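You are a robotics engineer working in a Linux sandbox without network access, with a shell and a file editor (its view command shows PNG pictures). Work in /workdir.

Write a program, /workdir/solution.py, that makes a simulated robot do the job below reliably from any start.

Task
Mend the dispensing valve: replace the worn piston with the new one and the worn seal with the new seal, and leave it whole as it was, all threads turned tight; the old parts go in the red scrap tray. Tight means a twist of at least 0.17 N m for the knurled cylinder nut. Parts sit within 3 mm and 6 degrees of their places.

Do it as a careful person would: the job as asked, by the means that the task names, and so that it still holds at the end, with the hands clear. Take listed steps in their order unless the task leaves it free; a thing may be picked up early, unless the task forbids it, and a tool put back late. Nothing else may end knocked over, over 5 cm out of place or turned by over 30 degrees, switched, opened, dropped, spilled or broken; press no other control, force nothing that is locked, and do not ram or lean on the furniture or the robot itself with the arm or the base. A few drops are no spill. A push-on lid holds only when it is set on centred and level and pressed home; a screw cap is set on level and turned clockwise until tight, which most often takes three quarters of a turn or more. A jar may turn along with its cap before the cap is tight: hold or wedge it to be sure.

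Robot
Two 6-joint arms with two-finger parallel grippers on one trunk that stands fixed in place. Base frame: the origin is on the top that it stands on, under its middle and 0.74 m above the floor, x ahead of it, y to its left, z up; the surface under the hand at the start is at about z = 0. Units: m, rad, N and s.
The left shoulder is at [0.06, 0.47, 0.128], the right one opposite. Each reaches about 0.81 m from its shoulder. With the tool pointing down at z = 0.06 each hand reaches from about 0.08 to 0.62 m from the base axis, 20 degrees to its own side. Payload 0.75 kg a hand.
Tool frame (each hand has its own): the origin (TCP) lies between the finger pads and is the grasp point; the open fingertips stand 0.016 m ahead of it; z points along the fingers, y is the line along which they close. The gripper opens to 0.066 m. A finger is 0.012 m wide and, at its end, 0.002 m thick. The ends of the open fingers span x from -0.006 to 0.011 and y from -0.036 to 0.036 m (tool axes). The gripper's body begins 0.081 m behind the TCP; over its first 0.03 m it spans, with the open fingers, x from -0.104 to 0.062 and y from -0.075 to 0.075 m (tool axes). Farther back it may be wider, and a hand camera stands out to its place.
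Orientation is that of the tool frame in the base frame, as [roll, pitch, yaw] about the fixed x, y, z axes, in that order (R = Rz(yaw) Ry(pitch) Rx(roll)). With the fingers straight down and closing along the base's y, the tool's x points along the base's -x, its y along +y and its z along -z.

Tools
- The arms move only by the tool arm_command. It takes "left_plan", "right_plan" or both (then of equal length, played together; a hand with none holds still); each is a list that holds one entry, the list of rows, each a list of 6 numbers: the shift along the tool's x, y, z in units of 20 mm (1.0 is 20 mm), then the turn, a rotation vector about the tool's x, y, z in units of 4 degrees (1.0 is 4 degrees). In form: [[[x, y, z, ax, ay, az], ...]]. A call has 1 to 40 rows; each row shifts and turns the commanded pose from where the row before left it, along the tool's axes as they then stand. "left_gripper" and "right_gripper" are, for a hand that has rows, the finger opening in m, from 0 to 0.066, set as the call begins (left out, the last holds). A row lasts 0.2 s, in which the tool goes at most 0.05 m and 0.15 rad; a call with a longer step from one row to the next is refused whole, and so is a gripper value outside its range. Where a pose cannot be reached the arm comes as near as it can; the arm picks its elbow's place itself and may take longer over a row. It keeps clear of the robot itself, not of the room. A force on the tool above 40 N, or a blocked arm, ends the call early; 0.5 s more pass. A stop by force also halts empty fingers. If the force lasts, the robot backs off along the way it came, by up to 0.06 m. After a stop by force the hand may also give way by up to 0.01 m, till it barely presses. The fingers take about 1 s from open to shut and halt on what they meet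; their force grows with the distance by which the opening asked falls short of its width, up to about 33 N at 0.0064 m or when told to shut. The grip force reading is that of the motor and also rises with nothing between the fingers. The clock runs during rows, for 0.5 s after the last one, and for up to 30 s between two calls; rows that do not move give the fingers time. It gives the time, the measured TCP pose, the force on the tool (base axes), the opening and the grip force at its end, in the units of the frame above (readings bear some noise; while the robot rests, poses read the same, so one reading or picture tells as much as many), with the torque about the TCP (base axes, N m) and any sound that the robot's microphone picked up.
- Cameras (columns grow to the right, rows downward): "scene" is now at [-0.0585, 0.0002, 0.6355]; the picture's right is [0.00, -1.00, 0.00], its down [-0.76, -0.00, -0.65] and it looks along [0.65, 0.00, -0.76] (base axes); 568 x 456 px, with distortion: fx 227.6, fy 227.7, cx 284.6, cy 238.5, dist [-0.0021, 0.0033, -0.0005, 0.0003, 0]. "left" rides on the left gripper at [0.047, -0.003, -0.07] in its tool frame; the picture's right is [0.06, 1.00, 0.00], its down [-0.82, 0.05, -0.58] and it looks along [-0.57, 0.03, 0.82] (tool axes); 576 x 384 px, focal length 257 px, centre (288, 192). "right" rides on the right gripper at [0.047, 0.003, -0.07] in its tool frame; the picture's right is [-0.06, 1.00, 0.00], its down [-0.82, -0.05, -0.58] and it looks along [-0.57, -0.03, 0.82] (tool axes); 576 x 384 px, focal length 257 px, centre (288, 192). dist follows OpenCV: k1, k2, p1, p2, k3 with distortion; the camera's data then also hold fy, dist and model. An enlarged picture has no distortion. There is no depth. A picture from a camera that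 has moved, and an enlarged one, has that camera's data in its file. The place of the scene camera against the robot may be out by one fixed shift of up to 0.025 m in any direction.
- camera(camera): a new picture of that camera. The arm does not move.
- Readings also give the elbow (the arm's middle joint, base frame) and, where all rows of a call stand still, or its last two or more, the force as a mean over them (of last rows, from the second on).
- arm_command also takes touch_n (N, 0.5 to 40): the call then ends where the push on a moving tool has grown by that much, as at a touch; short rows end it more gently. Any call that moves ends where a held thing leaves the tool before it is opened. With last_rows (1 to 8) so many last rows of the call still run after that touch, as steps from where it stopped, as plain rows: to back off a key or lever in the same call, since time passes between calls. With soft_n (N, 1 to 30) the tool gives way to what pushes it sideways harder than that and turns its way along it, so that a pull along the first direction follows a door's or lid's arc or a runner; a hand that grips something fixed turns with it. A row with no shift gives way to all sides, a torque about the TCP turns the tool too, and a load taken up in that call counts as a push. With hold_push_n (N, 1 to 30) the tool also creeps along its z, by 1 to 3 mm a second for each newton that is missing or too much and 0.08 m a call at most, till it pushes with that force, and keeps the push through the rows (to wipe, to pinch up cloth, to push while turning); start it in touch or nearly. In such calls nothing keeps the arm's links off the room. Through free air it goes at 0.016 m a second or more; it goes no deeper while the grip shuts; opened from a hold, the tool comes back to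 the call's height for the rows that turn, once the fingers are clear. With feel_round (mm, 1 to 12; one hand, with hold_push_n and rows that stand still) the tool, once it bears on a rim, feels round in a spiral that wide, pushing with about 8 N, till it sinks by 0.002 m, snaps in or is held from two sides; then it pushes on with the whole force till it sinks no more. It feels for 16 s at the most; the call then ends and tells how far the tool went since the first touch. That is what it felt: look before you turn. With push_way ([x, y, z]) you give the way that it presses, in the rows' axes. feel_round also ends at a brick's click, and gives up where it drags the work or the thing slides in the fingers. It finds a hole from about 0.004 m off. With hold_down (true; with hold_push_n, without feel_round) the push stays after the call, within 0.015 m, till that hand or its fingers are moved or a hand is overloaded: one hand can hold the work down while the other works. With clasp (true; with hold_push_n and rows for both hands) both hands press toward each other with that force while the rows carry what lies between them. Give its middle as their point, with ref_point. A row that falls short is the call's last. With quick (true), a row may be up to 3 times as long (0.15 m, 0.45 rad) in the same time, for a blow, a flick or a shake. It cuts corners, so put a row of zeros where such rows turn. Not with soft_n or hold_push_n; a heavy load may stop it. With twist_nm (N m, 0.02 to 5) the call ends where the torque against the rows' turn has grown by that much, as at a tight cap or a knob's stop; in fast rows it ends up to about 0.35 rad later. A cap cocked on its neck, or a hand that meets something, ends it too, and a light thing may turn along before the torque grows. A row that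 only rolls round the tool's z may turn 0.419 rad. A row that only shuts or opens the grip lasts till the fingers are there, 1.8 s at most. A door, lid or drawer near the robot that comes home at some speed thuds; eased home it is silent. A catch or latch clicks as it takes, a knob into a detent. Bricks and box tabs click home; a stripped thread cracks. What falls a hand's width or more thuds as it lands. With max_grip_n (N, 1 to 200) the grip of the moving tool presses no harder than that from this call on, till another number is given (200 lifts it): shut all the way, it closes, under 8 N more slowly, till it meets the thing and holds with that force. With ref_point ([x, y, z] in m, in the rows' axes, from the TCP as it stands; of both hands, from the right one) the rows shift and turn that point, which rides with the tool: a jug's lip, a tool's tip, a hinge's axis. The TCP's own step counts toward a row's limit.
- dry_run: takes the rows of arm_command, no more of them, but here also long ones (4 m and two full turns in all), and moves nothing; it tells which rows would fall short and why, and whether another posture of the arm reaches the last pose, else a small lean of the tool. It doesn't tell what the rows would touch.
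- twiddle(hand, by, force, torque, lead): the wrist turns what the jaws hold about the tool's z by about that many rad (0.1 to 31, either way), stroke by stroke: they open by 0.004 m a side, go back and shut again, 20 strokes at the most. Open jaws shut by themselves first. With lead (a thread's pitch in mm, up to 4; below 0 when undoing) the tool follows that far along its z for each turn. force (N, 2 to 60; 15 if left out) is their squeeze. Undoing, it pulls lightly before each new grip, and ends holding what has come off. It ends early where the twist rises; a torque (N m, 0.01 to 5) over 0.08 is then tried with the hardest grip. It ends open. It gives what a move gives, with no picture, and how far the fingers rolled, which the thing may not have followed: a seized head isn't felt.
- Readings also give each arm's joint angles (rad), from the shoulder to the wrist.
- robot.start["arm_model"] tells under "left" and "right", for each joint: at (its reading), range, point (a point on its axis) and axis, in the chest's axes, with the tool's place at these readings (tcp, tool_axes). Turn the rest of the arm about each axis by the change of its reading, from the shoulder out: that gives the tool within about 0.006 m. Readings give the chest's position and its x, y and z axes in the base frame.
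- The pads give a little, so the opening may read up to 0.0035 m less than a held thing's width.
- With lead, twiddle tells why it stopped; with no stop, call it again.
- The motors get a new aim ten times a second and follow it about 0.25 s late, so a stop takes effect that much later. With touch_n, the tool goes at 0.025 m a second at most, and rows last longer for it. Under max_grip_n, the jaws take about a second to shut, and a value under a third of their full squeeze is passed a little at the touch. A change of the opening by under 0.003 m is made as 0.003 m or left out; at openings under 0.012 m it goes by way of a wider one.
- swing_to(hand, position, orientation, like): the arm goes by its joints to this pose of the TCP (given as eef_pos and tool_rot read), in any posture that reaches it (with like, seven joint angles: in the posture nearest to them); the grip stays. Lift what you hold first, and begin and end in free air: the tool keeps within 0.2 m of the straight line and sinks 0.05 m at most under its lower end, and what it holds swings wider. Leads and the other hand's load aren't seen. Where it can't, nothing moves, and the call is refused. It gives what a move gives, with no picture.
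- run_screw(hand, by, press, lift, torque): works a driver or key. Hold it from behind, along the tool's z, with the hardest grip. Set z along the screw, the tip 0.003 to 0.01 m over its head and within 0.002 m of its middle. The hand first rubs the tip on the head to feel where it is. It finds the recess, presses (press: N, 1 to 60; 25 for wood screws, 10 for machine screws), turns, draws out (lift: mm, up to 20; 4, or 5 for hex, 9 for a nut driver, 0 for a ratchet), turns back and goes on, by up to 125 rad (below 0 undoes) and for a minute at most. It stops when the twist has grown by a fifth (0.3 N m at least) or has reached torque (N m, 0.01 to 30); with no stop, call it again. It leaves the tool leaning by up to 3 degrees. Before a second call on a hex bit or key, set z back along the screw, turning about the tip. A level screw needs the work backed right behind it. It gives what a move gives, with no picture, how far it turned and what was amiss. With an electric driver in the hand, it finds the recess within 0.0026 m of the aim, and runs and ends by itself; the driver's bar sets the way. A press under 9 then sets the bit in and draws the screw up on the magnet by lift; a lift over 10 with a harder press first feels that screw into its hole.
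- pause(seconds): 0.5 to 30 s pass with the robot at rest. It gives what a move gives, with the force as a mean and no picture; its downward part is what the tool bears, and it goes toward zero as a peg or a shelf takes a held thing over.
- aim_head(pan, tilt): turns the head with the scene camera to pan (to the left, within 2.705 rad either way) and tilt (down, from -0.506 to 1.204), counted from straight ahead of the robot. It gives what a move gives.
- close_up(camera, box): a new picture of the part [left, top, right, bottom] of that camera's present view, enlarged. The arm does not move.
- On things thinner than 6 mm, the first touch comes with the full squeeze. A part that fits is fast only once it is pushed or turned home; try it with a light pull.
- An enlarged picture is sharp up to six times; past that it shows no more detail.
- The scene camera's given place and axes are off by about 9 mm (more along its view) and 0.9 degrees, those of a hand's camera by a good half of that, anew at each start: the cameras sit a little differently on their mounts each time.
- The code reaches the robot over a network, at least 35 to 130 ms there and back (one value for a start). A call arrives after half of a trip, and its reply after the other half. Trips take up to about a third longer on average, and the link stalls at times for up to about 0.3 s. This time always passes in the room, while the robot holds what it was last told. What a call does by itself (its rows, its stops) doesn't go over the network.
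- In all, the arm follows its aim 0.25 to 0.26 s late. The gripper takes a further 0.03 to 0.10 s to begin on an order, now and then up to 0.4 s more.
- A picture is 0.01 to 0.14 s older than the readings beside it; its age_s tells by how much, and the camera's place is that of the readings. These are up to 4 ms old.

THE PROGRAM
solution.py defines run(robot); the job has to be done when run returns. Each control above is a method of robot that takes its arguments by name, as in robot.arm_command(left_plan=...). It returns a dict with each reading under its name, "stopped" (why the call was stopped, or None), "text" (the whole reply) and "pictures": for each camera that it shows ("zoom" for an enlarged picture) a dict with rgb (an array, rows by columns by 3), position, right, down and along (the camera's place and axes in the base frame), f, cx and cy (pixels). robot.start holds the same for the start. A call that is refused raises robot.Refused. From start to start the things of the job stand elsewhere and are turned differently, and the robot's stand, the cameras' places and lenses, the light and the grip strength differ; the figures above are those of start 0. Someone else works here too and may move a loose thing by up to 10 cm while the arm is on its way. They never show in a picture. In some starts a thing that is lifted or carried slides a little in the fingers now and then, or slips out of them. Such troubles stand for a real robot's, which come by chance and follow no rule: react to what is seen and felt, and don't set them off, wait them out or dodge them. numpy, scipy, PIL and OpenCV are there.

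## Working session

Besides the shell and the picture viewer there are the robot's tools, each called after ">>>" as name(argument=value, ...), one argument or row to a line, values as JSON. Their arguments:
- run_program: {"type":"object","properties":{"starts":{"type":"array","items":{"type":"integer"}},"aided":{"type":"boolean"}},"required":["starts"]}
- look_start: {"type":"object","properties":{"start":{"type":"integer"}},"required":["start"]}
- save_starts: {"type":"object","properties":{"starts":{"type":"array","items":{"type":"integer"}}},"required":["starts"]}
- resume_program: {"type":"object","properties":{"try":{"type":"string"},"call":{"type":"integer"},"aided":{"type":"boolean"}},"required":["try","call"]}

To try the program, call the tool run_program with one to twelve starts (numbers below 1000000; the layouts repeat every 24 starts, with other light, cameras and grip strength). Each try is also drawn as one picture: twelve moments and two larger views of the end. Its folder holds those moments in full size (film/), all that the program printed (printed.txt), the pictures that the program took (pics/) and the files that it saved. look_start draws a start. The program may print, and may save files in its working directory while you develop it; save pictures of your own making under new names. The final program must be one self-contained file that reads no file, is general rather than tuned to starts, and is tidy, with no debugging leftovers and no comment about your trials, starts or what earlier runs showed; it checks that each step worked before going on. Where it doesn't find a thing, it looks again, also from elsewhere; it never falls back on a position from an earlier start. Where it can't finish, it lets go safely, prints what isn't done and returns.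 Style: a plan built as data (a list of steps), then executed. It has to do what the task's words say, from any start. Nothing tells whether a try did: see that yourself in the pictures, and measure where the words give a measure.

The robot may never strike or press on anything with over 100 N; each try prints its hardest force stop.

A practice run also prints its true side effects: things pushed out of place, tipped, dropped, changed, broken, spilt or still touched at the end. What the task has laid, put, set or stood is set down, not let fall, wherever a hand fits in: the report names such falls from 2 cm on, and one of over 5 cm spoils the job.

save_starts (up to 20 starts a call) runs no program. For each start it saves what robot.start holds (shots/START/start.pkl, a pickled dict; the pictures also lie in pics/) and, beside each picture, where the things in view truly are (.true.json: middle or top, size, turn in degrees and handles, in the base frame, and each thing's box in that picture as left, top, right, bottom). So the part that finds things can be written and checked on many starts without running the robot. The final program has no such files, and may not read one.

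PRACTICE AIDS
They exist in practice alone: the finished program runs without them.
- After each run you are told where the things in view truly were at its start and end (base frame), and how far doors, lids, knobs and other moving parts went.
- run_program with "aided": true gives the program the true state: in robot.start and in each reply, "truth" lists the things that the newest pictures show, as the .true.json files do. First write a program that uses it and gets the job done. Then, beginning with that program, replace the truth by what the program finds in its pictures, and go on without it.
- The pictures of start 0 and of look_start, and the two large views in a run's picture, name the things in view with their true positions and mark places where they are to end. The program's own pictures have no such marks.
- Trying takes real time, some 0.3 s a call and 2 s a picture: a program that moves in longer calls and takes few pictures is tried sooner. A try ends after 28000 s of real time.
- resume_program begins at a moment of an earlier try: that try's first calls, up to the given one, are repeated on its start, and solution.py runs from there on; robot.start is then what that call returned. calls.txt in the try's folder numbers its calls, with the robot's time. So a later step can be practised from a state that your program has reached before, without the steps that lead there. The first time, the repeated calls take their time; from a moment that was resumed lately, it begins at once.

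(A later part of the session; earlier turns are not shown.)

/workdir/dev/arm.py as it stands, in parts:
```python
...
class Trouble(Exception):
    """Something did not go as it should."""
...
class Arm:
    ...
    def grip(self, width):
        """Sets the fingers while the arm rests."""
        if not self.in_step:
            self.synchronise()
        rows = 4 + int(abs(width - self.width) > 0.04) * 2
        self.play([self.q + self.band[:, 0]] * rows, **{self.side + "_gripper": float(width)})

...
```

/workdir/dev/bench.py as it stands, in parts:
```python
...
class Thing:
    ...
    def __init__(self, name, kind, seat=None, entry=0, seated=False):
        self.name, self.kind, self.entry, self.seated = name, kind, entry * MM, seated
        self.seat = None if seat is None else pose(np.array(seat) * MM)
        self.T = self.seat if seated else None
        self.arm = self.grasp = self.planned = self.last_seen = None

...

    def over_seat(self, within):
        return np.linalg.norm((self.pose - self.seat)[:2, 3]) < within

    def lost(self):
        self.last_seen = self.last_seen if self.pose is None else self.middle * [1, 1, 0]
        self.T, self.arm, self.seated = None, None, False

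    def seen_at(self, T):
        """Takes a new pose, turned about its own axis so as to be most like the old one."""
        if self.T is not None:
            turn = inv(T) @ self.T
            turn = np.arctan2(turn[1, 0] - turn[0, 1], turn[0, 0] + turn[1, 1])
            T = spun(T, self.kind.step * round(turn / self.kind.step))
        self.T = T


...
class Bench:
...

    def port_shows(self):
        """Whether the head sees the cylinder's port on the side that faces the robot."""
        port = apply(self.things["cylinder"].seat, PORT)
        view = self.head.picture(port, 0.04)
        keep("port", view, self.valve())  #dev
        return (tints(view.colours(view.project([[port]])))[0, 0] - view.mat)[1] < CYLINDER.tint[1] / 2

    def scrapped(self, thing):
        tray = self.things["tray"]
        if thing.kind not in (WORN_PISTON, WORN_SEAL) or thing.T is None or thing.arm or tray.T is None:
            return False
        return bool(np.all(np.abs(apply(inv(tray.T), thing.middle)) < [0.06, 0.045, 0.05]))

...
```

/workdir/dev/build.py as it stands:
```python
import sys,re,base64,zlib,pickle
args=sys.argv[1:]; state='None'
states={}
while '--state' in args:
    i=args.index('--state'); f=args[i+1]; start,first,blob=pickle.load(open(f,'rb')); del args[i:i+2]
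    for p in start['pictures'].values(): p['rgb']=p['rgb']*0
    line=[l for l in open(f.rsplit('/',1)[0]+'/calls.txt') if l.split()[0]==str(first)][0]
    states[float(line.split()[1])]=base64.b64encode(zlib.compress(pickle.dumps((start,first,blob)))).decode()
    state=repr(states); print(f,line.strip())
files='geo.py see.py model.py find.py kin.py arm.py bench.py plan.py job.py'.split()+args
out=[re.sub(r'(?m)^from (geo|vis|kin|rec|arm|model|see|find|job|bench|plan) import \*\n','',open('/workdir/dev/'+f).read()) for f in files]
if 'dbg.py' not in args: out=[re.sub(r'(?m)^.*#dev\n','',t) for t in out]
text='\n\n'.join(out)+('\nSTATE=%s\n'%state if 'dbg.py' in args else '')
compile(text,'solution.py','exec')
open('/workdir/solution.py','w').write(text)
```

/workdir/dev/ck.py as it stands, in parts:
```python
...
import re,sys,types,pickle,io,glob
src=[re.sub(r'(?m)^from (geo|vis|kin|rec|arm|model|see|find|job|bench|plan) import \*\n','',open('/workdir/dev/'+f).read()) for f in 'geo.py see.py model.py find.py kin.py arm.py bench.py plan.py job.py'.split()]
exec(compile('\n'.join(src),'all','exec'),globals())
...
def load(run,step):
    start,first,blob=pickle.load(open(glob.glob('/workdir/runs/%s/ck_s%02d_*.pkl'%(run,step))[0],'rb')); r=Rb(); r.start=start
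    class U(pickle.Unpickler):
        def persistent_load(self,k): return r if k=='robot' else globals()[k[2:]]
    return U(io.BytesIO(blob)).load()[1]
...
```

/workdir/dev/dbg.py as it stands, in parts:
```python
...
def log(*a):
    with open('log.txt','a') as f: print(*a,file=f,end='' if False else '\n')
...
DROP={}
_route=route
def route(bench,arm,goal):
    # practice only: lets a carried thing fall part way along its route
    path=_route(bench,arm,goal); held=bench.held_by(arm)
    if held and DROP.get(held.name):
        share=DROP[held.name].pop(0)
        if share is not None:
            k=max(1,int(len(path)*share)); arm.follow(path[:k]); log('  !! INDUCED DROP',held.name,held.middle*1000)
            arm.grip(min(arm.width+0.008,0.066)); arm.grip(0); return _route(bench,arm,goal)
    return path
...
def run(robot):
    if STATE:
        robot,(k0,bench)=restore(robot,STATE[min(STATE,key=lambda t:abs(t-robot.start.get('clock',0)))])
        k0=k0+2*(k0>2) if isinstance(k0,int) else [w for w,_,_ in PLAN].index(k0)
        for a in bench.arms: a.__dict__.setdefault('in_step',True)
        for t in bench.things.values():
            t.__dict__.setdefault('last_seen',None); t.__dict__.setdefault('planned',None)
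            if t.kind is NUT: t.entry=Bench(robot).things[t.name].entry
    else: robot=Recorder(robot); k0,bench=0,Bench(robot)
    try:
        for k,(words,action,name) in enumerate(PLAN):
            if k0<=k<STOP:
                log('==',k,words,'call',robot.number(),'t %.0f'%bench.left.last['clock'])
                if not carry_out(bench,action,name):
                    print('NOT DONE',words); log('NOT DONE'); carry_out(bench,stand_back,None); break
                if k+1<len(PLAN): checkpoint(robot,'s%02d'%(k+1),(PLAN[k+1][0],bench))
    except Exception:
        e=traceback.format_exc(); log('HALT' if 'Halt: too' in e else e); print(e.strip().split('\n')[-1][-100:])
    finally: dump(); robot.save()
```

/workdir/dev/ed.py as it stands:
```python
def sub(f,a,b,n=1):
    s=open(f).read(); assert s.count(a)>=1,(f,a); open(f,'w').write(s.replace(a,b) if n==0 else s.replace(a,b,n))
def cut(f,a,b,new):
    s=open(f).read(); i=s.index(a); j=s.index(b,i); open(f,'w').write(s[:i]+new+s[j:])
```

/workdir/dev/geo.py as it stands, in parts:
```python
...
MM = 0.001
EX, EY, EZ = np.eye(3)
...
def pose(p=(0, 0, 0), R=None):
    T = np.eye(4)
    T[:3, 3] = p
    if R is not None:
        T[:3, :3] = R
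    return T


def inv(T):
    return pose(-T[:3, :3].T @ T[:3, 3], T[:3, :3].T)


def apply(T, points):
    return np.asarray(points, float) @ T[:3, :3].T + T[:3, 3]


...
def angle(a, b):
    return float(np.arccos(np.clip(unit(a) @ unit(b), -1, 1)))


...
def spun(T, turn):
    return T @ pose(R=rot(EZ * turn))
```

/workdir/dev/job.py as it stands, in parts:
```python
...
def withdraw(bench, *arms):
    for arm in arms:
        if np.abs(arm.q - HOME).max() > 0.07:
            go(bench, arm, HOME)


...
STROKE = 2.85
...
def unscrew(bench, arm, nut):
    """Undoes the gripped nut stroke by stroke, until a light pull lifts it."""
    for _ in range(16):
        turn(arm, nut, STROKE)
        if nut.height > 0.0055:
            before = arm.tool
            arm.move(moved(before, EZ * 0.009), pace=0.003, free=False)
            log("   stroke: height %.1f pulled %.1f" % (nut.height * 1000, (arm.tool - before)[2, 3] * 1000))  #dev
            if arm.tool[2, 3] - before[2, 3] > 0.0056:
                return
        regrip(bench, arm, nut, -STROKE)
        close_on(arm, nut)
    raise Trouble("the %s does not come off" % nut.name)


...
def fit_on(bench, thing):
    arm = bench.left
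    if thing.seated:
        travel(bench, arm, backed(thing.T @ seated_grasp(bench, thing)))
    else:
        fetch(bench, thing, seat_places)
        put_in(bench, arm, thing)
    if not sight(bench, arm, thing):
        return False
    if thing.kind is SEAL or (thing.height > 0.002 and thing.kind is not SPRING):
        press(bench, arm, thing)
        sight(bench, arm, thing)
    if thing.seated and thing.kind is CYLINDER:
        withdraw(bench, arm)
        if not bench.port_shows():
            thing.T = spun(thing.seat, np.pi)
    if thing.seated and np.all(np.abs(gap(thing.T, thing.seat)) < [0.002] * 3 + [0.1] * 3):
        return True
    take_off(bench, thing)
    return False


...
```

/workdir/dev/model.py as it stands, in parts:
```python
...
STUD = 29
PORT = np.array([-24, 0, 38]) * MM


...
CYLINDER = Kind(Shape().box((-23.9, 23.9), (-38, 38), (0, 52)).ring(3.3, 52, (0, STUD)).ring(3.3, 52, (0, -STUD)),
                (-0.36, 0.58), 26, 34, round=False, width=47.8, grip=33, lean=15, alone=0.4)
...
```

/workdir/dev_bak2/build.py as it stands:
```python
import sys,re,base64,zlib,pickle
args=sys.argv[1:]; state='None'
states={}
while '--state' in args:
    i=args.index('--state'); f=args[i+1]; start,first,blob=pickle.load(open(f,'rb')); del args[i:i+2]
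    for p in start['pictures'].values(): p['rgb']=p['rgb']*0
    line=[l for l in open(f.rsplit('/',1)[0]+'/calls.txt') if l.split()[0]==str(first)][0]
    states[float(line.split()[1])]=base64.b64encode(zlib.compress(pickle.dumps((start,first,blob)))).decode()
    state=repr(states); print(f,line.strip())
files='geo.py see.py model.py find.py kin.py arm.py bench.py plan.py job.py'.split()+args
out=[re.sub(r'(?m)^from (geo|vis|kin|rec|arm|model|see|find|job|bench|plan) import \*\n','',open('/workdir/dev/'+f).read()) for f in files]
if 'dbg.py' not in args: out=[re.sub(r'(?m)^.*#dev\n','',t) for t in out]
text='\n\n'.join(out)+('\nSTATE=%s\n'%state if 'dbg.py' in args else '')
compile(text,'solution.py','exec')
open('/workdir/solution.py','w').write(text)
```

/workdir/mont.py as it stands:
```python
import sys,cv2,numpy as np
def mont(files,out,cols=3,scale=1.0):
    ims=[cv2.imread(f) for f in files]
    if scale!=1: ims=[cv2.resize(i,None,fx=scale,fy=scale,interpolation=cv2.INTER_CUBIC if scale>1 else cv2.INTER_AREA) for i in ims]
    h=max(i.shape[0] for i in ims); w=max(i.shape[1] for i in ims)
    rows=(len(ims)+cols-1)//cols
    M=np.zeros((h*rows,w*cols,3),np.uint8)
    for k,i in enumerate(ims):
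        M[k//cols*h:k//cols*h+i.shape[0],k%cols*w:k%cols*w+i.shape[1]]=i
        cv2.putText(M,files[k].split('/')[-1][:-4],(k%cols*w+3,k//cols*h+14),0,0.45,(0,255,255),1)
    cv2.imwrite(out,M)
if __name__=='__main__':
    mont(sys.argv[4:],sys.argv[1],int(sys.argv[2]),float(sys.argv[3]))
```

```bash
cd /workdir/dev && cat arm.py; cat find.py
```

```text
from kin import *
from find import *
class Trouble(Exception):
    """Something did not go as it should."""


MOUNTS = {side: pose([0.0472, -0.0029 * s, -0.07], Rotation.from_matrix(np.c_[
    [0.0594 * s, 0.9982, 0], [-0.8167, 0.0486 * s, -0.5749], [-0.5739, 0.0348 * s, 0.8182]]).as_matrix())
    for side, s in (("left", 1), ("right", -1))}
STIFFNESS = np.array([45, 265, 260, 78, 37, 10.4])
SAG = np.array([0, -11, -4, 0, 0, 0]) * 0.001
FRICTION = np.array([3, 17, 10, 2, 5, 3]) * 0.001
HOME = np.array([0, -0.35, 1.6, 0, 1.89, 0])


class Arm:
    """One arm: where its tool truly is in the valve's frame, and moves that allow for its soft, sticky joints.

    Errors holds the offsets of the six joints, three sags, the valve's shift and turn, and what is left over near the
    present posture. Band holds, for each joint, the middle and the half width of the lag at which it stays put.
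    """

    def __init__(self, robot, side):
        self.robot, self.side, self.chain = robot, side, Chain(robot.start, side)
        self.mount, self.mat = MOUNTS[side], mat_tint(robot.start["pictures"][side])
        self.valve, self.errors, self.calibrated = np.eye(4), np.zeros(18), False
        self.doubt = np.diag(np.r_[[0.025] * 6, [0.012] * 3, 0.02, 0.02, 0.03, [0.0007] * 3, [0.003] * 3] ** 2)
        self.band = np.c_[SAG, FRICTION]
        self.band_doubt = np.array([np.diag([0.005, 0.3 * half]) ** 2 for half in FRICTION])
        self.read(robot.start)
        self.seen_at, self.command, self.in_step = self.q, None, False

    def read(self, reply):
        self.width, self.torque = reply[self.side + "_width"], reply[self.side + "_ft_torque"][2]
        self.q = self.blend(np.array(reply[self.side + "_joint angles"])[JOINTS], read_pose(reply, self.side))
        self.last = {k: reply.get(k) for k in ("clock", self.side + "_ft_force", self.side + "_ft_torque", self.side + "_gripper_force", "sound", "stopped")}  #dev
        if reply.get("sound") or reply.get("stopped"): log("   !!", reply["text"][:300].replace("\n", " | "))  #dev

    def blend(self, q, T):
        """The joint angles that agree best with a reading of the joints and a reading of the pose."""
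        here, J = self.chain.forward(q)
        weight = 1 / np.repeat([0.0001, 0.001], 3) ** 2
        return q + np.linalg.solve(J.T @ (weight[:, None] * J) + np.eye(6) / 0.001 ** 2, J.T @ (weight * gap(here, T)))

    def bent(self, q, errors):
        """The true joint angles: the read ones with their offsets and their sag under the arm's weight."""
        T, J = self.chain.forward(q)
        lever = (J[2] + 0.1 * np.cross(J[3:].T, -T[:3, 2])[:, 2]) / 0.3
        return q + errors[:6] + np.r_[0, errors[6], errors[7], errors[8], errors[8], 0] * lever

    def frame(self, errors):
        """The robot's base in the valve's frame."""
        return inv(nudged(self.valve, np.r_[errors[9:11], 0, 0, 0, errors[11]]))

    def tool_at(self, q, errors):
        return nudged(self.frame(errors) @ self.chain.forward(self.bent(q, errors))[0], errors[12:])

    @property
    def tool(self):
        return self.tool_at(self.q, self.errors)

    @property
    def base(self):
        return self.frame(self.errors)

    @property
    def fingers(self):
        return fingers_shape(round(self.width, 4)), self.tool

    def body(self):
        """The solids of the whole arm with their poses."""
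        bones = apply(self.base, self.chain.bones(self.q))
        links = [(LINK, pose(a, swing(EZ, b - a))) for a, b in zip(bones, bones[1:])]
        return [self.fingers, (HAND, self.tool), *links]

    def angles(self, goal, q=None):
        """The joint readings, next to q or in the usual posture, at which the tool truly has this pose; or None."""
        goal = inv(self.base) @ nudged(goal, -self.errors[12:])
        true = self.chain.solve(goal, self.chain.guess(goal) if q is None else self.bent(q, self.errors))
        if true is None:
            return None
        q = true - self.errors[:6]
        return q + true - self.bent(q, self.errors)

    def picture(self, at=None, radius=0.0):
        """A view from the hand camera, enlarged round a point if one is given."""
        if at is None:
            picture = self.robot.camera(camera=self.side)["pictures"][self.side]
        else:
            whole = View(self.robot.start["pictures"][self.side], self.tool @ self.mount)
            picture = self.robot.close_up(camera=self.side, box=whole.box(at, radius))["pictures"]["zoom"]
        view = View(picture, mat=self.mat)
        self.q = self.blend(self.q, view.T @ inv(MOUNTS[self.side]))
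        view.T = self.tool @ self.mount
        return view

    def learn(self, camera, information):
        """Takes in a measurement of where the hand camera is."""
        travel = np.abs(self.q - self.seen_at).max()
        kept = np.r_[np.ones(12), np.full(6, np.exp(-travel / 0.25) * 0.95)]
        fresh = np.r_[np.zeros(12), [0.0007] * 3, [0.003] * 3] ** 2 * (1 - kept ** 2)
        before, doubt = self.errors * kept, self.doubt * np.outer(kept, kept) + np.diag(fresh)
        noise = np.linalg.inv(information + np.eye(6)) * 0.7 ** 2 + np.diag(np.repeat([0.0001, 0.001], 3) ** 2)
        errors = before
        for _ in range(3):
            here = self.tool_at(self.q, errors) @ self.mount
            H = np.stack([gap(here, self.tool_at(self.q, errors + step) @ self.mount) for step in np.eye(18) * 1e-6], 1) / 1e-6
            gain = doubt @ H.T @ np.linalg.inv(H @ doubt @ H.T + noise)
            errors = before + gain @ (gap(here, camera) + H @ (errors - before))
        self.errors, self.doubt, self.seen_at = errors, (np.eye(18) - gain @ H) @ doubt, self.q

    def find_mount(self):
        """Measures how the camera sits on the hand, from the fingers' edges at two openings."""
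        sights, start = [], self.mount
        for width, radius in ((0.018, 0.024), (0.044, 0.036)):
            self.grip(width)
            view = self.picture(apply(self.tool, [0, 0, 0.004]), radius)
            view.T = start
            sights.append((view, finger_edges(self.width), lambda x: start @ inv(nudged(start, x)), ()))
        match = fit(sights, [0.005] * 3 + [0.008] * 3, np.array([3, 2, 1.2, 0.6, 0.3, 0.2]) * MM, search=0.012)
        log("  mount", self.side, "share %.2f" % match.share, match.count, match.numbers * 1000)  #dev
        if match.share > 0.6:
            self.mount = nudged(start, match.numbers)
        return match.share > 0.6

    def send(self, rows, **options):
        """Plays rows; a stop leaves the commanded pose unknown."""
        for k in range(0, len(rows), 40):
            reply = self.robot.arm_command(**{self.side + "_plan": [rows[k:k + 40]]}, **options)
            self.read(reply)
            if reply["stopped"]:
                self.in_step = False
                raise Trouble("the %s arm was stopped: %s" % (self.side, reply["stopped"]))

    def synchronise(self):
        """Makes the commanded pose known exactly, by a swing to where the tool is."""
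        q = self.q + SAG
        self.command, self.band[:, 0], self.in_step = self.chain.forward(q)[0], SAG, True
        self.band_doubt[:, 0, 0] += 0.003 ** 2
        self.read(self.robot.swing_to(hand=self.side, position=self.command[:3, 3].tolist(), like=np.insert(q, 2, 0).tolist(),
                                      orientation=Rotation.from_matrix(self.command[:3, :3]).as_euler("xyz").tolist()))

    def play(self, commands, **options):
        """Takes the commanded pose through those of these joint angles."""
        rows = []
        for q in commands:
            whole = gap(self.command, self.chain.forward(q)[0])
            parts = int(max(np.linalg.norm(whole[:3]) / 0.048, np.linalg.norm(whole[3:]) / 0.145)) + 1
            for _ in range(parts):
                after = nudged(self.command, whole / parts)
                step = inv(self.command) @ after
                rows.append(np.r_[step[:3, 3] / 0.02, np.degrees(rotvec(step)) / 4].tolist())
                self.command = after
        self.send(rows, **options)

    def between(self, a, b, pace):
        """Joint angles on the straight way from a to b, a row's travel apart."""
        J = self.chain.forward((a + b) / 2)[1]
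        parts = int(max(np.linalg.norm(J[:3] @ (b - a)) / pace, np.abs(b - a).max() / 0.13, np.linalg.norm(J[3:] @ (b - a)) / 0.13)) + 1
        return list(a + np.outer(np.arange(1, parts + 1) / parts, b - a))

    def follow(self, path, force=None, free=True):
        """Goes through joint angles, each joint led by as much as its friction takes.

        With force, the tool then presses that hard for a moment. Only a free move teaches the joints' dead bands, or
        shows that the robot has left its commanded pose elsewhere.
        """
        if not self.in_step:
            self.synchronise()
        path = np.array([self.q, *path])
        path = np.vstack([path[:-1], path[-2] + np.outer([0.7, 1], path[-1] - path[-2])])
        bias, half = self.band.T
        commands, way, mark = [], np.zeros(6), path[0]
        for before, q in zip(path, path[1:]):
            going = np.abs(q - mark) > 0.0003
            way, mark = np.where(going, np.sign(q - mark), way), np.where(going, q, mark)
            if not commands:
                commands.append(before + bias + 0.9 * way * half)
            commands.append(q + bias + way * half)
        lead = commands[-1]
        if force is None:
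            commands += [lead, lead, path[-1] + bias + 0.3 * way * half]
        else:
            extra = self.levers(np.zeros(3)).T @ force / STIFFNESS
            commands += [lead + extra * share for share in (0, 0, 0.2, 0.4, 0.6, 0.8, 1, 1, 1, 1, 0.8, 0.6, 0.4, 0.2, 0)]
        self.play(commands)
        if free and force is None:
            self.in_step = bool(np.all(np.abs(path[-1] - self.q) < 0.015 + 1.5 * half))
            if not self.in_step: log("   !! out of step", (path[-1] - self.q) * 1000, self.band[:, 0] * 1000)  #dev
            self.learn_bands(lead - self.q, way * self.in_step, path)

    def learn_bands(self, lag, way, path):
        self.band_doubt[:, 0, 0] += (0.0005 + 0.01 * min(np.abs(path[-1] - path[0])[:5].max(), 0.5)) ** 2
        self.band_doubt[:, 1, 1] += 0.0002 ** 2
        for j in np.flatnonzero(way):
            H = np.array([1, way[j]])
            turned = (self.q[j] - (path[:, j].min() if way[j] > 0 else path[:, j].max())) * way[j]
            surprise = lag[j] - H @ self.band[j]
            if abs(surprise) < 0.03 and (turned > 0.0015 or surprise * way[j] > 0):
                gain = self.band_doubt[j] @ H / (H @ self.band_doubt[j] @ H + 0.0008 ** 2)
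                self.band[j] += gain * surprise
                self.band_doubt[j] -= np.outer(gain, H @ self.band_doubt[j])

    def move(self, goal, pace=0.01, **options):
        """Goes to a pose along a straight line."""
        T, path = self.tool, [self.q]
        whole = gap(T, goal)
        parts = int(max(np.linalg.norm(whole[:3]) / pace, np.linalg.norm(whole[3:]) / min(0.13, 6 * pace))) + 1
        for k in range(1, parts + 1):
            path.append(self.angles(nudged(T, whole * k / parts), path[-1]))
            if path[-1] is None or np.abs(path[-1] - path[-2]).max() > 0.6:
                raise Trouble("the %s arm cannot reach there" % self.side)
        self.follow(path[1:], **options)
        log("    move t %.0f miss" % self.last["clock"], gap(goal, self.tool) * 1000, "w %.4f" % self.width, "F", self.last[self.side + "_ft_force"])  #dev

    def settle(self, goal, within):
        """Moves until the tool is this near to the goal, or after some tries nearly so."""
        for slack in (1, 1.25, 1.6, 2, 2.5):
            miss = gap(self.tool, goal)
            if np.linalg.norm(miss[:3]) < within * slack and np.linalg.norm(miss[3:]) < 0.012 * slack:
                return
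            self.move(goal, pace=np.clip(np.linalg.norm(miss[:3]) / 4, 0.003, 0.01))
        if np.linalg.norm(gap(self.tool, goal)[:3]) > 0.004:
            self.in_step = False
            raise Trouble("the %s hand does not settle" % self.side)

    @property
    def aim(self):
        """The joint angles of the commanded pose."""
        return self.chain.solve(self.command, self.q)

    @property
    def twist(self):
        """The torque against a clockwise turn of the upright tool, less the wrist's friction: as read, and by the lag."""
        middle, half = self.band[5]
        return (self.torque + STIFFNESS[5] * (self.q[5] + middle - self.aim[5])) / 2 - STIFFNESS[5] * half

    def levers(self, point):
        """How fast each joint moves a point of the tool."""
        T, J = self.chain.forward(self.q)
        return self.base[:3, :3] @ (J[:3] + np.cross(J[3:].T, T[:3, :3] @ point).T)

    def trim(self, point, target, within=0.0004, tries=8):
        """Pulses two joints until the shoulder alone would lower a point of the tool onto the target."""
        boost, last = np.zeros(2), np.zeros(2)
        for attempt in range(tries + 1):
            J, miss = self.levers(point), target - apply(self.tool, point)
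            flatten = np.c_[np.eye(2), -J[:2, 1] / J[2, 1]]
            J, miss = flatten @ J, flatten @ miss
            if np.linalg.norm(miss) < within or attempt == tries:
                log("    trimmed in", attempt, miss * 1000)  #dev
                return
            pair = max([[3, 4], [0, 4], [3, 2], [0, 2]], key=lambda pair: min(np.linalg.svd(J[:, pair])[1][-1], 0.1))
            turn = np.linalg.solve(J[:, pair], miss)
            turn *= np.abs(turn) * np.linalg.norm(J[:, pair], axis=0) > 0.45 * within
            boost = np.where(turn * last > 0.5 * last ** 2, boost + 0.002, 0 * boost)
            rest, pulse, last = self.aim, self.aim, turn
            rest[pair] = np.where(turn != 0, (self.q + self.band[:, 0])[pair] + turn, rest[pair])
            pulse[pair] = rest[pair] + np.sign(turn) * (self.band[pair, 1] + boost) + 0.5 * turn
            self.play([pulse, pulse, rest])

    def sink(self, point, depth):
        """Lowers a point of the tool with the shoulder alone, while friction holds the other joints."""
        start, turn = self.aim, -depth / self.levers(point)[2, 1]
        edge = self.q[1] + self.band[1, 0] + np.sign(turn) * self.band[1, 1]
        shares = np.r_[np.linspace(0, 1, int(abs(depth) / 0.002) + 2), 1]
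        self.play([np.r_[start[0], edge + share * turn, start[2:]] for share in shares])

    def grip(self, width):
        """Sets the fingers while the arm rests."""
        if not self.in_step:
            self.synchronise()
        rows = 4 + int(abs(width - self.width) > 0.04) * 2
        self.play([self.q + self.band[:, 0]] * rows, **{self.side + "_gripper": float(width)})

    def roll(self, to, pace=0.4, sink=0.0):
        """Commands the wrist to an angle, which rises anticlockwise as seen from behind, and the tool on along its z."""
        turn = to - self.aim[5]
        rows = int(abs(turn) / pace) + 1
        self.command = spun(self.command, -turn) @ pose(EZ * sink)
        self.send([[0, 0, sink / 0.02, 0, 0, 0]] * bool(sink) + [[0, 0, 0, 0, 0, -np.degrees(turn / rows) / 4]] * rows + [[0] * 6])
from model import *
# ---------------------------------------------------------------- finding things in pictures

class Chart:
    """A square of a level plane as a view shows it, seen from straight above.

    Known things hide parts of it, but what lies under the height of the floor is only a background.
    """

    def __init__(self, view, known, middle, reach, cell, floor=-1.0):
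        self.view, self.middle, self.cell, self.half = view, np.asarray(middle, float), cell, int(reach / cell)
        steps = np.arange(-self.half, self.half + 1) * cell
        self.points = self.middle + np.stack(np.meshgrid(steps, steps, [0], indexing="ij"), -1)[:, :, 0]
        pixels = view.project(self.points)
        self.rgb, self.seen = view.colours(pixels), view.inside(pixels, 1)
        self.tints = tints(self.rgb) - view.mat
        self.mat = self.seen & (np.linalg.norm(self.tints, axis=-1) < 0.13)
        self.red = (self.tints[..., 0] > 0.6) & (self.tints @ [0.4, 1] > 0.27)
        known = [thing for thing in known if thing[0] is not TRAY.shape]
        self.hidden = ~self.seen | self.shadow(known, 0.002, floor + 0.008)
        self.other = np.float32(~self.mat & ~self.red & ~self.hidden & ~self.shadow(known, 0.002))

    def shadow(self, things, grow=0.0, above=-1.0):
        """The cells in front of or behind those solids of the things that rise above some height."""
        mask, eye = np.zeros(self.seen.shape, np.uint8), self.view.T[:3, 3]
        for shape, T in things:
            for corners in shape.corners:
                ways = apply(T, corners) - eye
                if ways[:, 2].max() + eye[2] < above:
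                    continue
                cast = eye + ways * (self.middle[2] - eye[2]) / np.minimum(ways[:, 2:], -0.005)
                cells = np.clip((cast - self.middle)[:, 1::-1] / self.cell + self.half, -3e4, 3e4)
                cv2.fillConvexPoly(mask, cv2.convexHull(np.int32(np.rint(cells * 16))), 1, cv2.LINE_8, 4)
        return self.widen(mask, grow)

    def widen(self, mask, by):
        size = 2 * int(round(by / self.cell)) + 1
        return cv2.dilate(np.uint8(mask), cv2.getStructuringElement(cv2.MORPH_ELLIPSE, (size, size))) > 0

    def evidence(self, kind):
        """For each cell: 1 for the kind's colour, -1 for another, between for the mat's, which bright metal mirrors."""
        along, across = np.moveaxis(self.tints @ np.c_[kind.tint, kind.tint[::-1] * [1, -1]] / (kind.tint @ kind.tint), -1, 0)
        likeness = np.clip(5 * np.min([along - 0.4, 2.2 - along, 0.2 + 0.5 * along - np.abs(across)], axis=0), -1, 1)
        likeness[self.mat] = np.maximum(likeness[self.mat], -0.4)
        likeness[self.red] = 1 if kind is TRAY else -1
        o_ring = (self.tints[..., 0] < -0.12) & (self.tints[..., 1] < 0)
        return np.float32(np.where(self.hidden | o_ring, 0, likeness))

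    def scores(self, evidence, inside, kind):
        """How well an outline, laid on each cell in turn, holds the evidence and has bare mat round it."""
        rim = self.widen(inside, 0.9 * kind.radius) & ~self.widen(inside, 0.25 * kind.radius)
        far = np.abs(np.argwhere(rim) - self.half).max(initial=1)
        part = (slice(self.half - far, self.half + far + 1),) * 2
        total = cv2.filter2D(evidence, -1, np.float32(inside[part]), borderType=cv2.BORDER_CONSTANT)
        total -= kind.alone * cv2.filter2D(self.other, -1, np.float32(rim[part]), borderType=cv2.BORDER_CONSTANT)
        return total * self.cell ** 2 / (np.pi * kind.radius ** 2)


def candidates(view, kind, known, middle, reach, floor=0.0):
    """Places within the reach where a patch of the kind's size and colour shows, the likeliest first."""
    chart = Chart(view, known, [middle[0], middle[1], floor + min(kind.anchor[2], 0.025)], reach, kind.radius / 6, floor)
    disc = np.linalg.norm(chart.points - chart.middle, axis=-1) < 1.1 * kind.radius
    scores = chart.scores(chart.evidence(kind), disc, kind)
    peaks = (scores > 0.12) & (scores == cv2.dilate(scores, np.ones((17, 17))))
    return chart.points[peaks][np.argsort(-scores[peaks])]


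def on_ray(view, kind, floor, point, tilt, heading):
    """The pose at rest on a floor in which the kind's anchor is seen in the direction of a point."""
    height = apply(kind.lying(EZ * floor, tilt, heading), kind.anchor)[2]
    return kind.lying(np.r_[view.at_height(view.project(point), height)[:2], floor], tilt, heading)


def guesses(view, kind, known, point, floor=0.0):
    """The poses near a point whose outlines suit the colours best, with their scores, the likeliest first."""
    extent = np.linalg.norm(np.vstack(kind.shape.corners) - kind.anchor, axis=1).max()
    chart = Chart(view, known, point, 1.8 * extent + 1.5 * kind.radius, kind.radius / 14, floor)
    evidence, found, kept = chart.evidence(kind), [], []
    near = np.linalg.norm(chart.points - chart.middle, axis=-1) < 1.2 * kind.radius
    for tilt in kind.tilts:
        for heading in kind.headings(tilt, np.radians(10 if kind.round else 6)):
            inside = chart.shadow([(kind.shape, on_ray(view, kind, floor, point, tilt, heading))])
            scores = np.where(near, chart.scores(evidence, inside, kind), -9)
            found.append((scores.max(), chart.points.reshape(-1, 3)[scores.argmax()], tilt, heading))
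    apart = 0.3 if kind.round else 0.1
    for score, at, tilt, heading in sorted(found, key=lambda guess: -guess[0]):
        if score > 0 and len(kept) < 12 and all(tilt != t or np.cos(heading - h) < np.cos(apart) for _, _, t, h in kept):
            kept.append((score, at, tilt, heading))
    return [(score, on_ray(view, kind, floor, *rest)) for score, *rest in kept]


def refine(view, kind, T, screens, spread, reaches=(2.5, 1.5, 1, 0.6, 0.4), search=0):
    """The pose next to T at which the kind's edges fit the picture, and how well they do."""
    def place(step):
        return nudged(T @ pose(kind.anchor), step) @ pose(-kind.anchor)

    match = fit([(view, kind.shape, place, screens)], spread, np.array(reaches) * MM, search)
    return place(match.numbers), match


def colour_score(view, kind, T, known):
    """The mean evidence within the kind's outline at a pose, and the share of that outline that can be judged."""
    chart = Chart(view, known, apply(T, kind.anchor), 4 * kind.radius, kind.radius / 14, kind.shape.bottom(T))
    evidence = chart.evidence(kind)[chart.shadow([(kind.shape, T)])]
    return evidence.sum() / max(np.count_nonzero(evidence), 1), np.count_nonzero(evidence) / max(len(evidence), 1)


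def identify(view, kind, known, point, floor, rise, expected=None):
    """The pose of a thing of this kind that lies near a point and how sure that is; rise is the doubt in its height."""
    def rated(guess, search, weight):
        T, _ = refine(view, kind, guess, known, [0.004, 0.004, 0.0001, 0.01, 0.01, 0.1], (2.5, 1.5, 1), search)
        T, match = refine(view, kind, T, known, [0.004, 0.004, rise, 0.01, 0.01, 0.1], (0.8, 0.6, 0.4))
        colour, judged = colour_score(view, kind, T, known)
        log('     guess tilt %.0f weight %.2f share %.2f n %d colour %.2f judged %.2f' % (np.degrees(angle(T[:3, 2], EZ)), weight, match.share, match.count, colour, judged), apply(T, kind.anchor) * 1000)  #dev
        return weight * match.share * np.clip(2 * colour + 0.6, 0, 1) * min(1, judged / 0.4), T, weight

    found, likely = (0.0, None, 0), guesses(view, kind, known, point, floor)
    tried = [(guess, 0.006, min(np.sqrt(score / likely[0][0]) + 0.2, 1)) for score, guess in likely]
    for guess, search, weight in [(expected, 0, 1.3), (expected, 0.006, 1.1)] * (expected is not None) + tried:
        if weight > max(0.7, found[0] + 0.1):
            found = max(found, rated(guess, search, weight), key=first)
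    for turn in (0.1, -0.1) if 0.25 < found[0] < 0.85 * found[2] and abs(found[1][2, 2]) < 0.9 else ():
        turned = nudged(found[1] @ pose(kind.anchor), np.r_[0, 0, 0, EZ * turn]) @ pose(-kind.anchor)
        found = max(found, rated(turned, 0, found[2]), key=first)
    return found[:2]


def clutter(chart):
    """Points on whatever else stands on the mat: as tall as the patch that it hides allows, and leaning back if tall."""
    eye, stuff = chart.view.T[:3, 3], cv2.morphologyEx(chart.other, cv2.MORPH_OPEN, np.ones((3, 3)))
    stuff = cv2.morphologyEx(stuff, cv2.MORPH_CLOSE, np.ones((3, 3))) > 0
    ranges, points = np.arange(0.2, 1.3, chart.cell), [np.zeros((0, 3))]
    for bearing in np.arange(-1.0, 0.75, 0.012):
        line = eye * [1, 1, 0] + np.outer(ranges, [np.cos(bearing), np.sin(bearing), 0])
        cells = np.clip(np.rint((line - chart.middle)[:, :2] / chart.cell).astype(int) + chart.half, 0, 2 * chart.half)
        for near, far in np.flatnonzero(np.diff(np.r_[0, stuff[tuple(cells.T)], 0])).reshape(-1, 2):
            along = ranges[near:far][:30]
            heights = np.minimum(eye[2] * (1 - along / ranges[far - 1]), 0.035 + 2 * (along - along[0]))
            points.append(line[near:far][:30] + np.outer(heights, EZ))
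            points.append(line[near] + np.outer(np.arange(0, heights[0], 0.01), EZ))
    return np.vstack(points)
```

```bash
cd /workdir/runs/037_start107 && python3 - <<'E'
import pickle,numpy as np
np.set_printoptions(precision=3,suppress=True,linewidth=200)
c=pickle.load(open('calls.pkl','rb'))
for i in list(range(146,168)):
    n,kw,r,_=c[i]
    if n in('arm_command','swing_to'):
        rows=np.array(kw['left_plan'][0]) if 'left_plan' in kw else None
        print(i,n,'' if rows is None else (len(rows),kw.get('left_gripper')),np.array(r['left_eef_pos']),np.array(r['left_tool_rot']),r['left_width'],r['left_ft_force'],(r['stopped'] or '')[:20])
    else: print(i,n)
E
python3 /workdir/mont.py /workdir/pics/a.png 3 1.0 d042*.jpg d044*.jpg d045*.jpg d046*.jpg d048*.jpg d049*.jpg
```

```text
146 arm_command (6, None) [0.248 0.019 0.15 ] [ 3.127 -0.017 -0.88 ] 0.0304 [-0.8, 1.2, -0.5] 
147 arm_command (4, 0.0) [0.248 0.019 0.15 ] [ 3.127 -0.017 -0.88 ] 0.0205 [2.3, -6.0, 4.1] 
148 arm_command (16, None) [0.248 0.018 0.15 ] [ 3.14  -0.023 -1.471] 0.0205 [0.8, -2.3, 0.8] 
149 arm_command (9, None) [0.247 0.019 0.157] [ 3.138 -0.019 -1.471] 0.0205 [-0.1, 0.1, -3.7] 
150 arm_command (9, None) [0.247 0.019 0.175] [ 3.138 -0.017 -1.471] 0.0 [3.4, -9.4, 4.4] stopped in row 7 (le
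151 close_up
152 swing_to  [0.247 0.019 0.174] [ 3.136 -0.017 -1.471] 0.0 [1.1, -3.0, 2.6] 
153 arm_command (4, 0.0346) [0.247 0.019 0.173] [ 3.134 -0.018 -1.471] 0.0349 [0.3, -2.8, 2.4] 
154 arm_command (31, None) [0.247 0.018 0.183] [-3.136  0.011  1.842] 0.0349 [-3.1, 7.1, -3.8] 
155 camera
156 close_up
157 arm_command (9, None) [0.249 0.018 0.149] [-3.136  0.014  1.85 ] 0.0349 [-0.6, 1.1, 0.1] 
158 camera
159 arm_command (6, None) [0.247 0.018 0.148] [-3.133  0.017  1.845] 0.0349 [2.1, -3.7, -1.0] 
160 arm_command (6, None) [0.248 0.019 0.145] [-3.138  0.014  1.852] 0.0349 [6.7, -14.5, 3.5] 
161 arm_command (7, None) [0.247 0.019 0.151] [-3.133  0.023  1.846] 0.0349 [-2.0, 5.7, -5.2] 
162 arm_command (4, 0.0) [0.247 0.019 0.152] [-3.135  0.023  1.849] 0.0205 [3.2, -7.2, 2.3] 
163 arm_command (9, None) [0.233 0.012 0.154] [-3.14  -0.049 -2.084] 0.0 [2.7, -5.0, 2.1] stopped in row 7 (le
164 swing_to  [0.233 0.011 0.154] [-3.14  -0.051 -2.084] 0.0 [-0.4, 0.6, 0.4] 
165 arm_command (4, 0.034) [0.232 0.011 0.154] [-3.138 -0.047 -2.088] 0.0339 [1.1, -4.2, 3.0] 
166 arm_command (10, None) [0.235 0.013 0.195] [ 3.135 -0.04  -2.088] 0.0339 [0.3, -0.7, 0.4] 
167 close_up
```

View /workdir/pics/a.png

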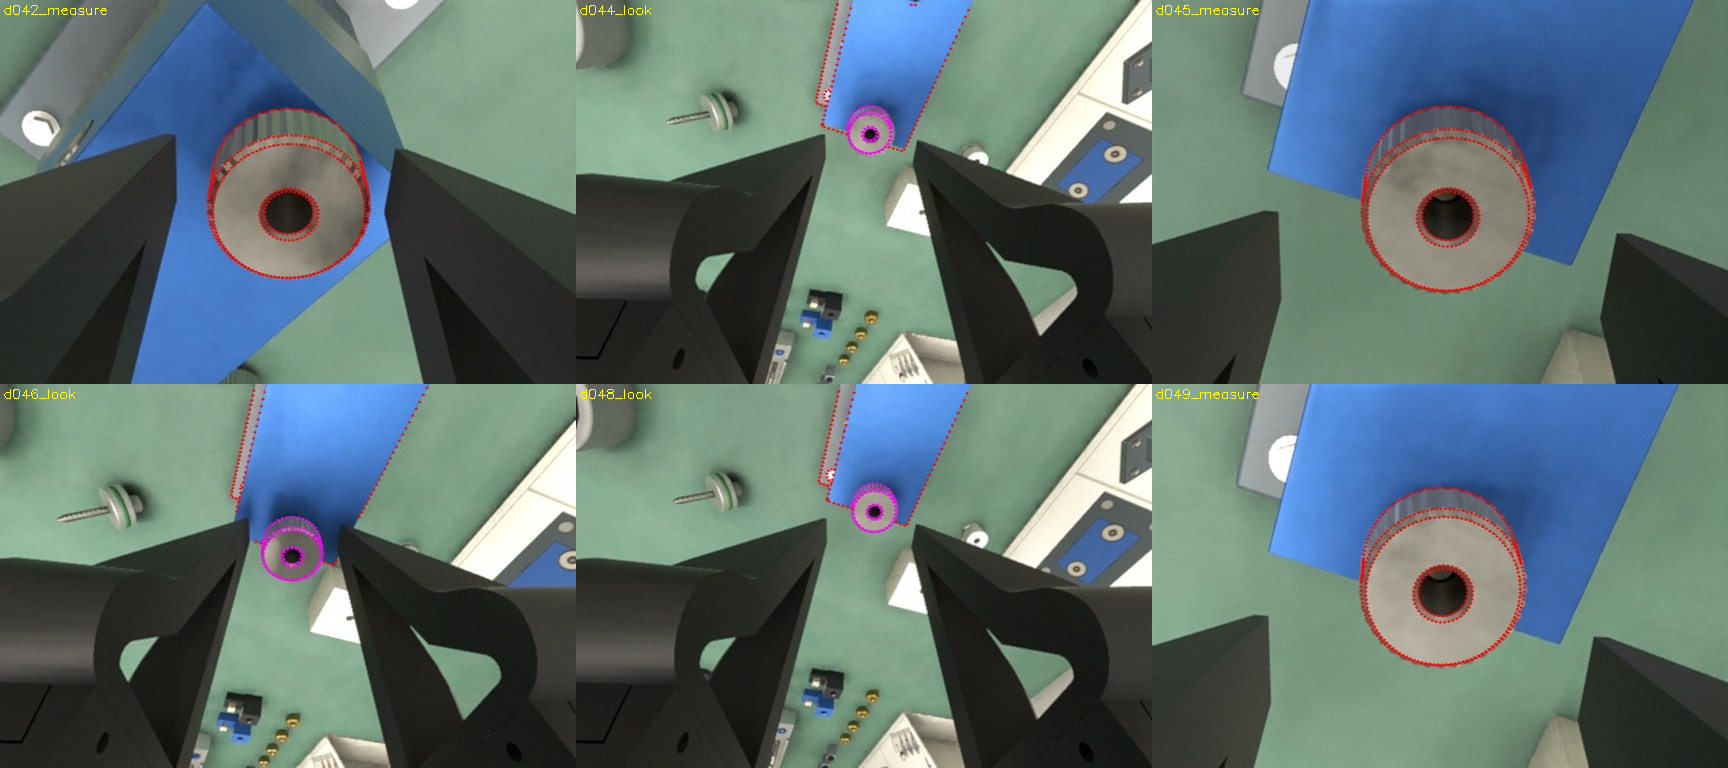

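```bash
cd /workdir/runs && for r in 036_* 037_*; do echo -n "${r#*start}: "; awk '/^== [56] /{printf "| "} /stroke: height/{printf "%s>%s ",$3,$5} /TROUBLE.*(nut does not come|left the tool)/{printf "!! "} /^== 7/{exit}' $r/log.txt; echo; done
```

```text
110: 6.1>2.2 7.0>8.1 | 6.2>0.2 7.0>9.5 | 
111: 6.2>4.4 7.1>6.8 | 6.4>1.2 7.4>8.3 | 
90: 6.3>2.5 7.1>8.3 | 6.4>0.3 7.2>10.0 | 
91: 6.1>5.1 7.0>8.3 | 5.7>4.5 6.6>4.8 7.4>7.3 | 
93: 5.7>2.3 6.6>4.3 7.5>8.2 | 6.2>2.3 7.0>10.3 | 
94: 6.4>4.2 7.2>7.3 | 6.1>4.1 7.0>9.3 | 
101: 6.2>3.8 6.9>6.4 | 6.4>0.6 7.2>7.8 | 
102: 6.1>4.8 6.7>3.9 7.8>8.1 | 5.8>6.3 !! !! 6.6>8.6 | 
104: 5.7>2.5 6.3>2.0 7.1>8.3 | 6.3>3.9 7.3>7.4 | 
105: 6.1>5.3 7.1>8.5 | 6.2>4.9 6.9>8.0 | 
107: 5.8>5.3 6.5>4.1 7.4>9.2 | 5.6>4.6 6.4>4.7 7.4>6.9 !! !! 6.7>9.0 | !! 
116: 6.0>1.9 6.9>6.8 | 5.7>0.2 6.6>0.1 7.5>8.8 | 
119: 6.5>3.5 7.3>6.5 | 5.5>5.0 6.4>4.2 7.3>7.2 | 
96: 6.3>4.7 7.1>7.8 | 6.3>5.6 7.2>7.4 | 
98: 5.8>3.2 6.7>3.8 7.5>7.7 | 6.2>1.8 7.1>8.6 | 
99: 6.1>4.0 7.0>9.8 | 6.1>0.2 7.0>7.7 | 
```

```bash
cd /workdir/dev && cat ed.py && python3 - <<'E'
from ed import *
sub('model.py','PORT = np.array([-24, 0, 38]) * MM\n','')
cut('bench.py','    def port_shows(self):','    def scrapped(self, thing):','')
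sub('bench.py','self.arm = self.grasp = self.planned = self.last_seen = None','self.arm = self.grasp = self.planned = self.was = None')
sub('bench.py','''    def over_seat(self, within):''','''    @property
    def last_seen(self):
        """The point on the mat under the place at which it was lost, if it was."""
        return None if self.was is None else apply(self.was, self.kind.anchor) * [1, 1, 0]

    def over_seat(self, within):''')
sub('bench.py','''        self.last_seen = self.last_seen if self.pose is None else self.middle * [1, 1, 0]
''','''        self.was = self.was if self.pose is None else self.pose
''')
sub('bench.py','''        if self.T is not None:
            turn = inv(T) @ self.T
''','''        old = self.was if self.T is None else self.T
        if old is not None:
            turn = inv(T) @ old
''')
sub('job.py','''    if thing.seated and thing.kind is CYLINDER:
        withdraw(bench, arm)
        if not bench.port_shows():
            thing.T = spun(thing.seat, np.pi)
''','')
sub('job.py','''    for _ in range(16):
        turn(arm, nut, STROKE)
        if nut.height > 0.0055:''','''    for stroke in range(16):
        turn(arm, nut, STROKE)
        if nut.height > 0.0066 or stroke > 9:''')
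sub('dbg.py','''    if held and DROP.get(held.name):
''','''    if held and (held.name,_step[0]) not in _dropped:
        _dropped.add((held.name,_step[0]))
        if _rng.random()<CHANCE.get(_step[0],0): DROP[held.name]=[_rng.uniform(0.1,0.9)]
    if held and DROP.get(held.name):
''')
sub('dbg.py','DROP={}\n','DROP={}; CHANCE={}; _dropped=set(); _step=[0]; _rng=np.random.default_rng()\n')
sub('dbg.py',"                log('==',k,words","                _step[0]=k; log('==',k,words")
sub('dbg.py',"t.__dict__.setdefault('last_seen',None)","t.__dict__.setdefault('was',None)")
E
grep -n "last_seen\|\.was" *.py | grep -v "^t[0-9]"; cat ck.py | head -30
```

```text
def sub(f,a,b,n=1):
    s=open(f).read(); assert s.count(a)>=1,(f,a); open(f,'w').write(s.replace(a,b) if n==0 else s.replace(a,b,n))
def cut(f,a,b,new):
    s=open(f).read(); i=s.index(a); j=s.index(b,i); open(f,'w').write(s[:i]+new+s[j:])
bench.py:18:        self.arm = self.grasp = self.planned = self.was = None
bench.py:34:    def last_seen(self):
bench.py:36:        return None if self.was is None else apply(self.was, self.kind.anchor) * [1, 1, 0]
bench.py:42:        self.was = self.was if self.pose is None else self.pose
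bench.py:47:        old = self.was if self.T is None else self.T
bench.py:179:        before = thing.last_seen if thing.T is None else thing.middle
job.py:63:    places = [thing.last_seen, *np.array([[0.1, 0, 0], [0.05, -0.15, 0], [0.05, 0.2, 0], [-0.15, 0.1, 0], [-0.15, -0.15, 0]])]
"""load a checkpoint offline: from ck import *; b=load('../runs/X/ck_...pkl')"""
import re,sys,types,pickle,io,glob
src=[re.sub(r'(?m)^from (geo|vis|kin|rec|arm|model|see|find|job|bench|plan) import \*\n','',open('/workdir/dev/'+f).read()) for f in 'geo.py see.py model.py find.py kin.py arm.py bench.py plan.py job.py'.split()]
exec(compile('\n'.join(src),'all','exec'),globals())
log=lambda *a:0; keep=lambda *a,**k:0
np.set_printoptions(precision=2,suppress=True,linewidth=200)
class Rb: pass
def load(run,step):
    start,first,blob=pickle.load(open(glob.glob('/workdir/runs/%s/ck_s%02d_*.pkl'%(run,step))[0],'rb')); r=Rb(); r.start=start
    class U(pickle.Unpickler):
        def persistent_load(self,k): return r if k=='robot' else globals()[k[2:]]
    return U(io.BytesIO(blob)).load()[1]
def why(arm,tools,width,cloud,floor):
    sh=apply(arm.base,arm.chain.points[1]); q=arm.angles(tools[0])
    return 'slant %.2f stretch %.3f room %s q %s fore %s'%(angle(tools[0][:3,2],-EZ),max(np.linalg.norm(apply(t,-EZ*WRIST)-sh) for t in tools),[round(1000*room(t,width,cloud,floor),1) for t in tools],q,None if q is None else (round(forearm_room(arm,q,cloud),3),[bool(handy(arm.angles(t,q))) for t in tools]))
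def top(b,name='/workdir/pics/a.png',but=None):
    c=apply(inv(b.left.base),b.cloud(but)); c=c[np.argsort(c[:,2])]; im=np.full((800,1000,3),255,np.uint8)
    for p in apply(inv(b.left.base),b.bare): cv2.circle(im,(int(500-p[1]*1000),int(700-p[0]*1000)),1,(0,200,0),-1)
    for p in c: cv2.circle(im,(int(500-p[1]*1000),int(700-p[0]*1000)),2,(int(255*max(0,1-p[2]/.25)),0,int(255*min(1,max(p[2],0)/.25))),-1)
    cv2.imwrite(name,im)
```

```bash
cd /workdir/dev && python3 - <<'E'
from ed import *
sub('dbg.py',"arm.grip(0); return _route(bench,arm,goal)","arm.grip(0); raise Trouble('induced')")
sub('dbg.py',"held.name,held.middle*1000)","held.name,held.middle*1000,'tilt %.0f'%np.degrees(angle(held.pose[:3,2],EZ)))")
E
cat > drops.py <<'E'
TROUBLES=24
CHANCE={4:0.3,5:0.3,6:0.6,7:0.6,8:0.4,9:0.4,10:0.4,11:0.4,12:0.6,13:0.6,14:0.3,15:0.3}
E
python3 build.py dbg.py drops.py
```

```text
(no output)
```

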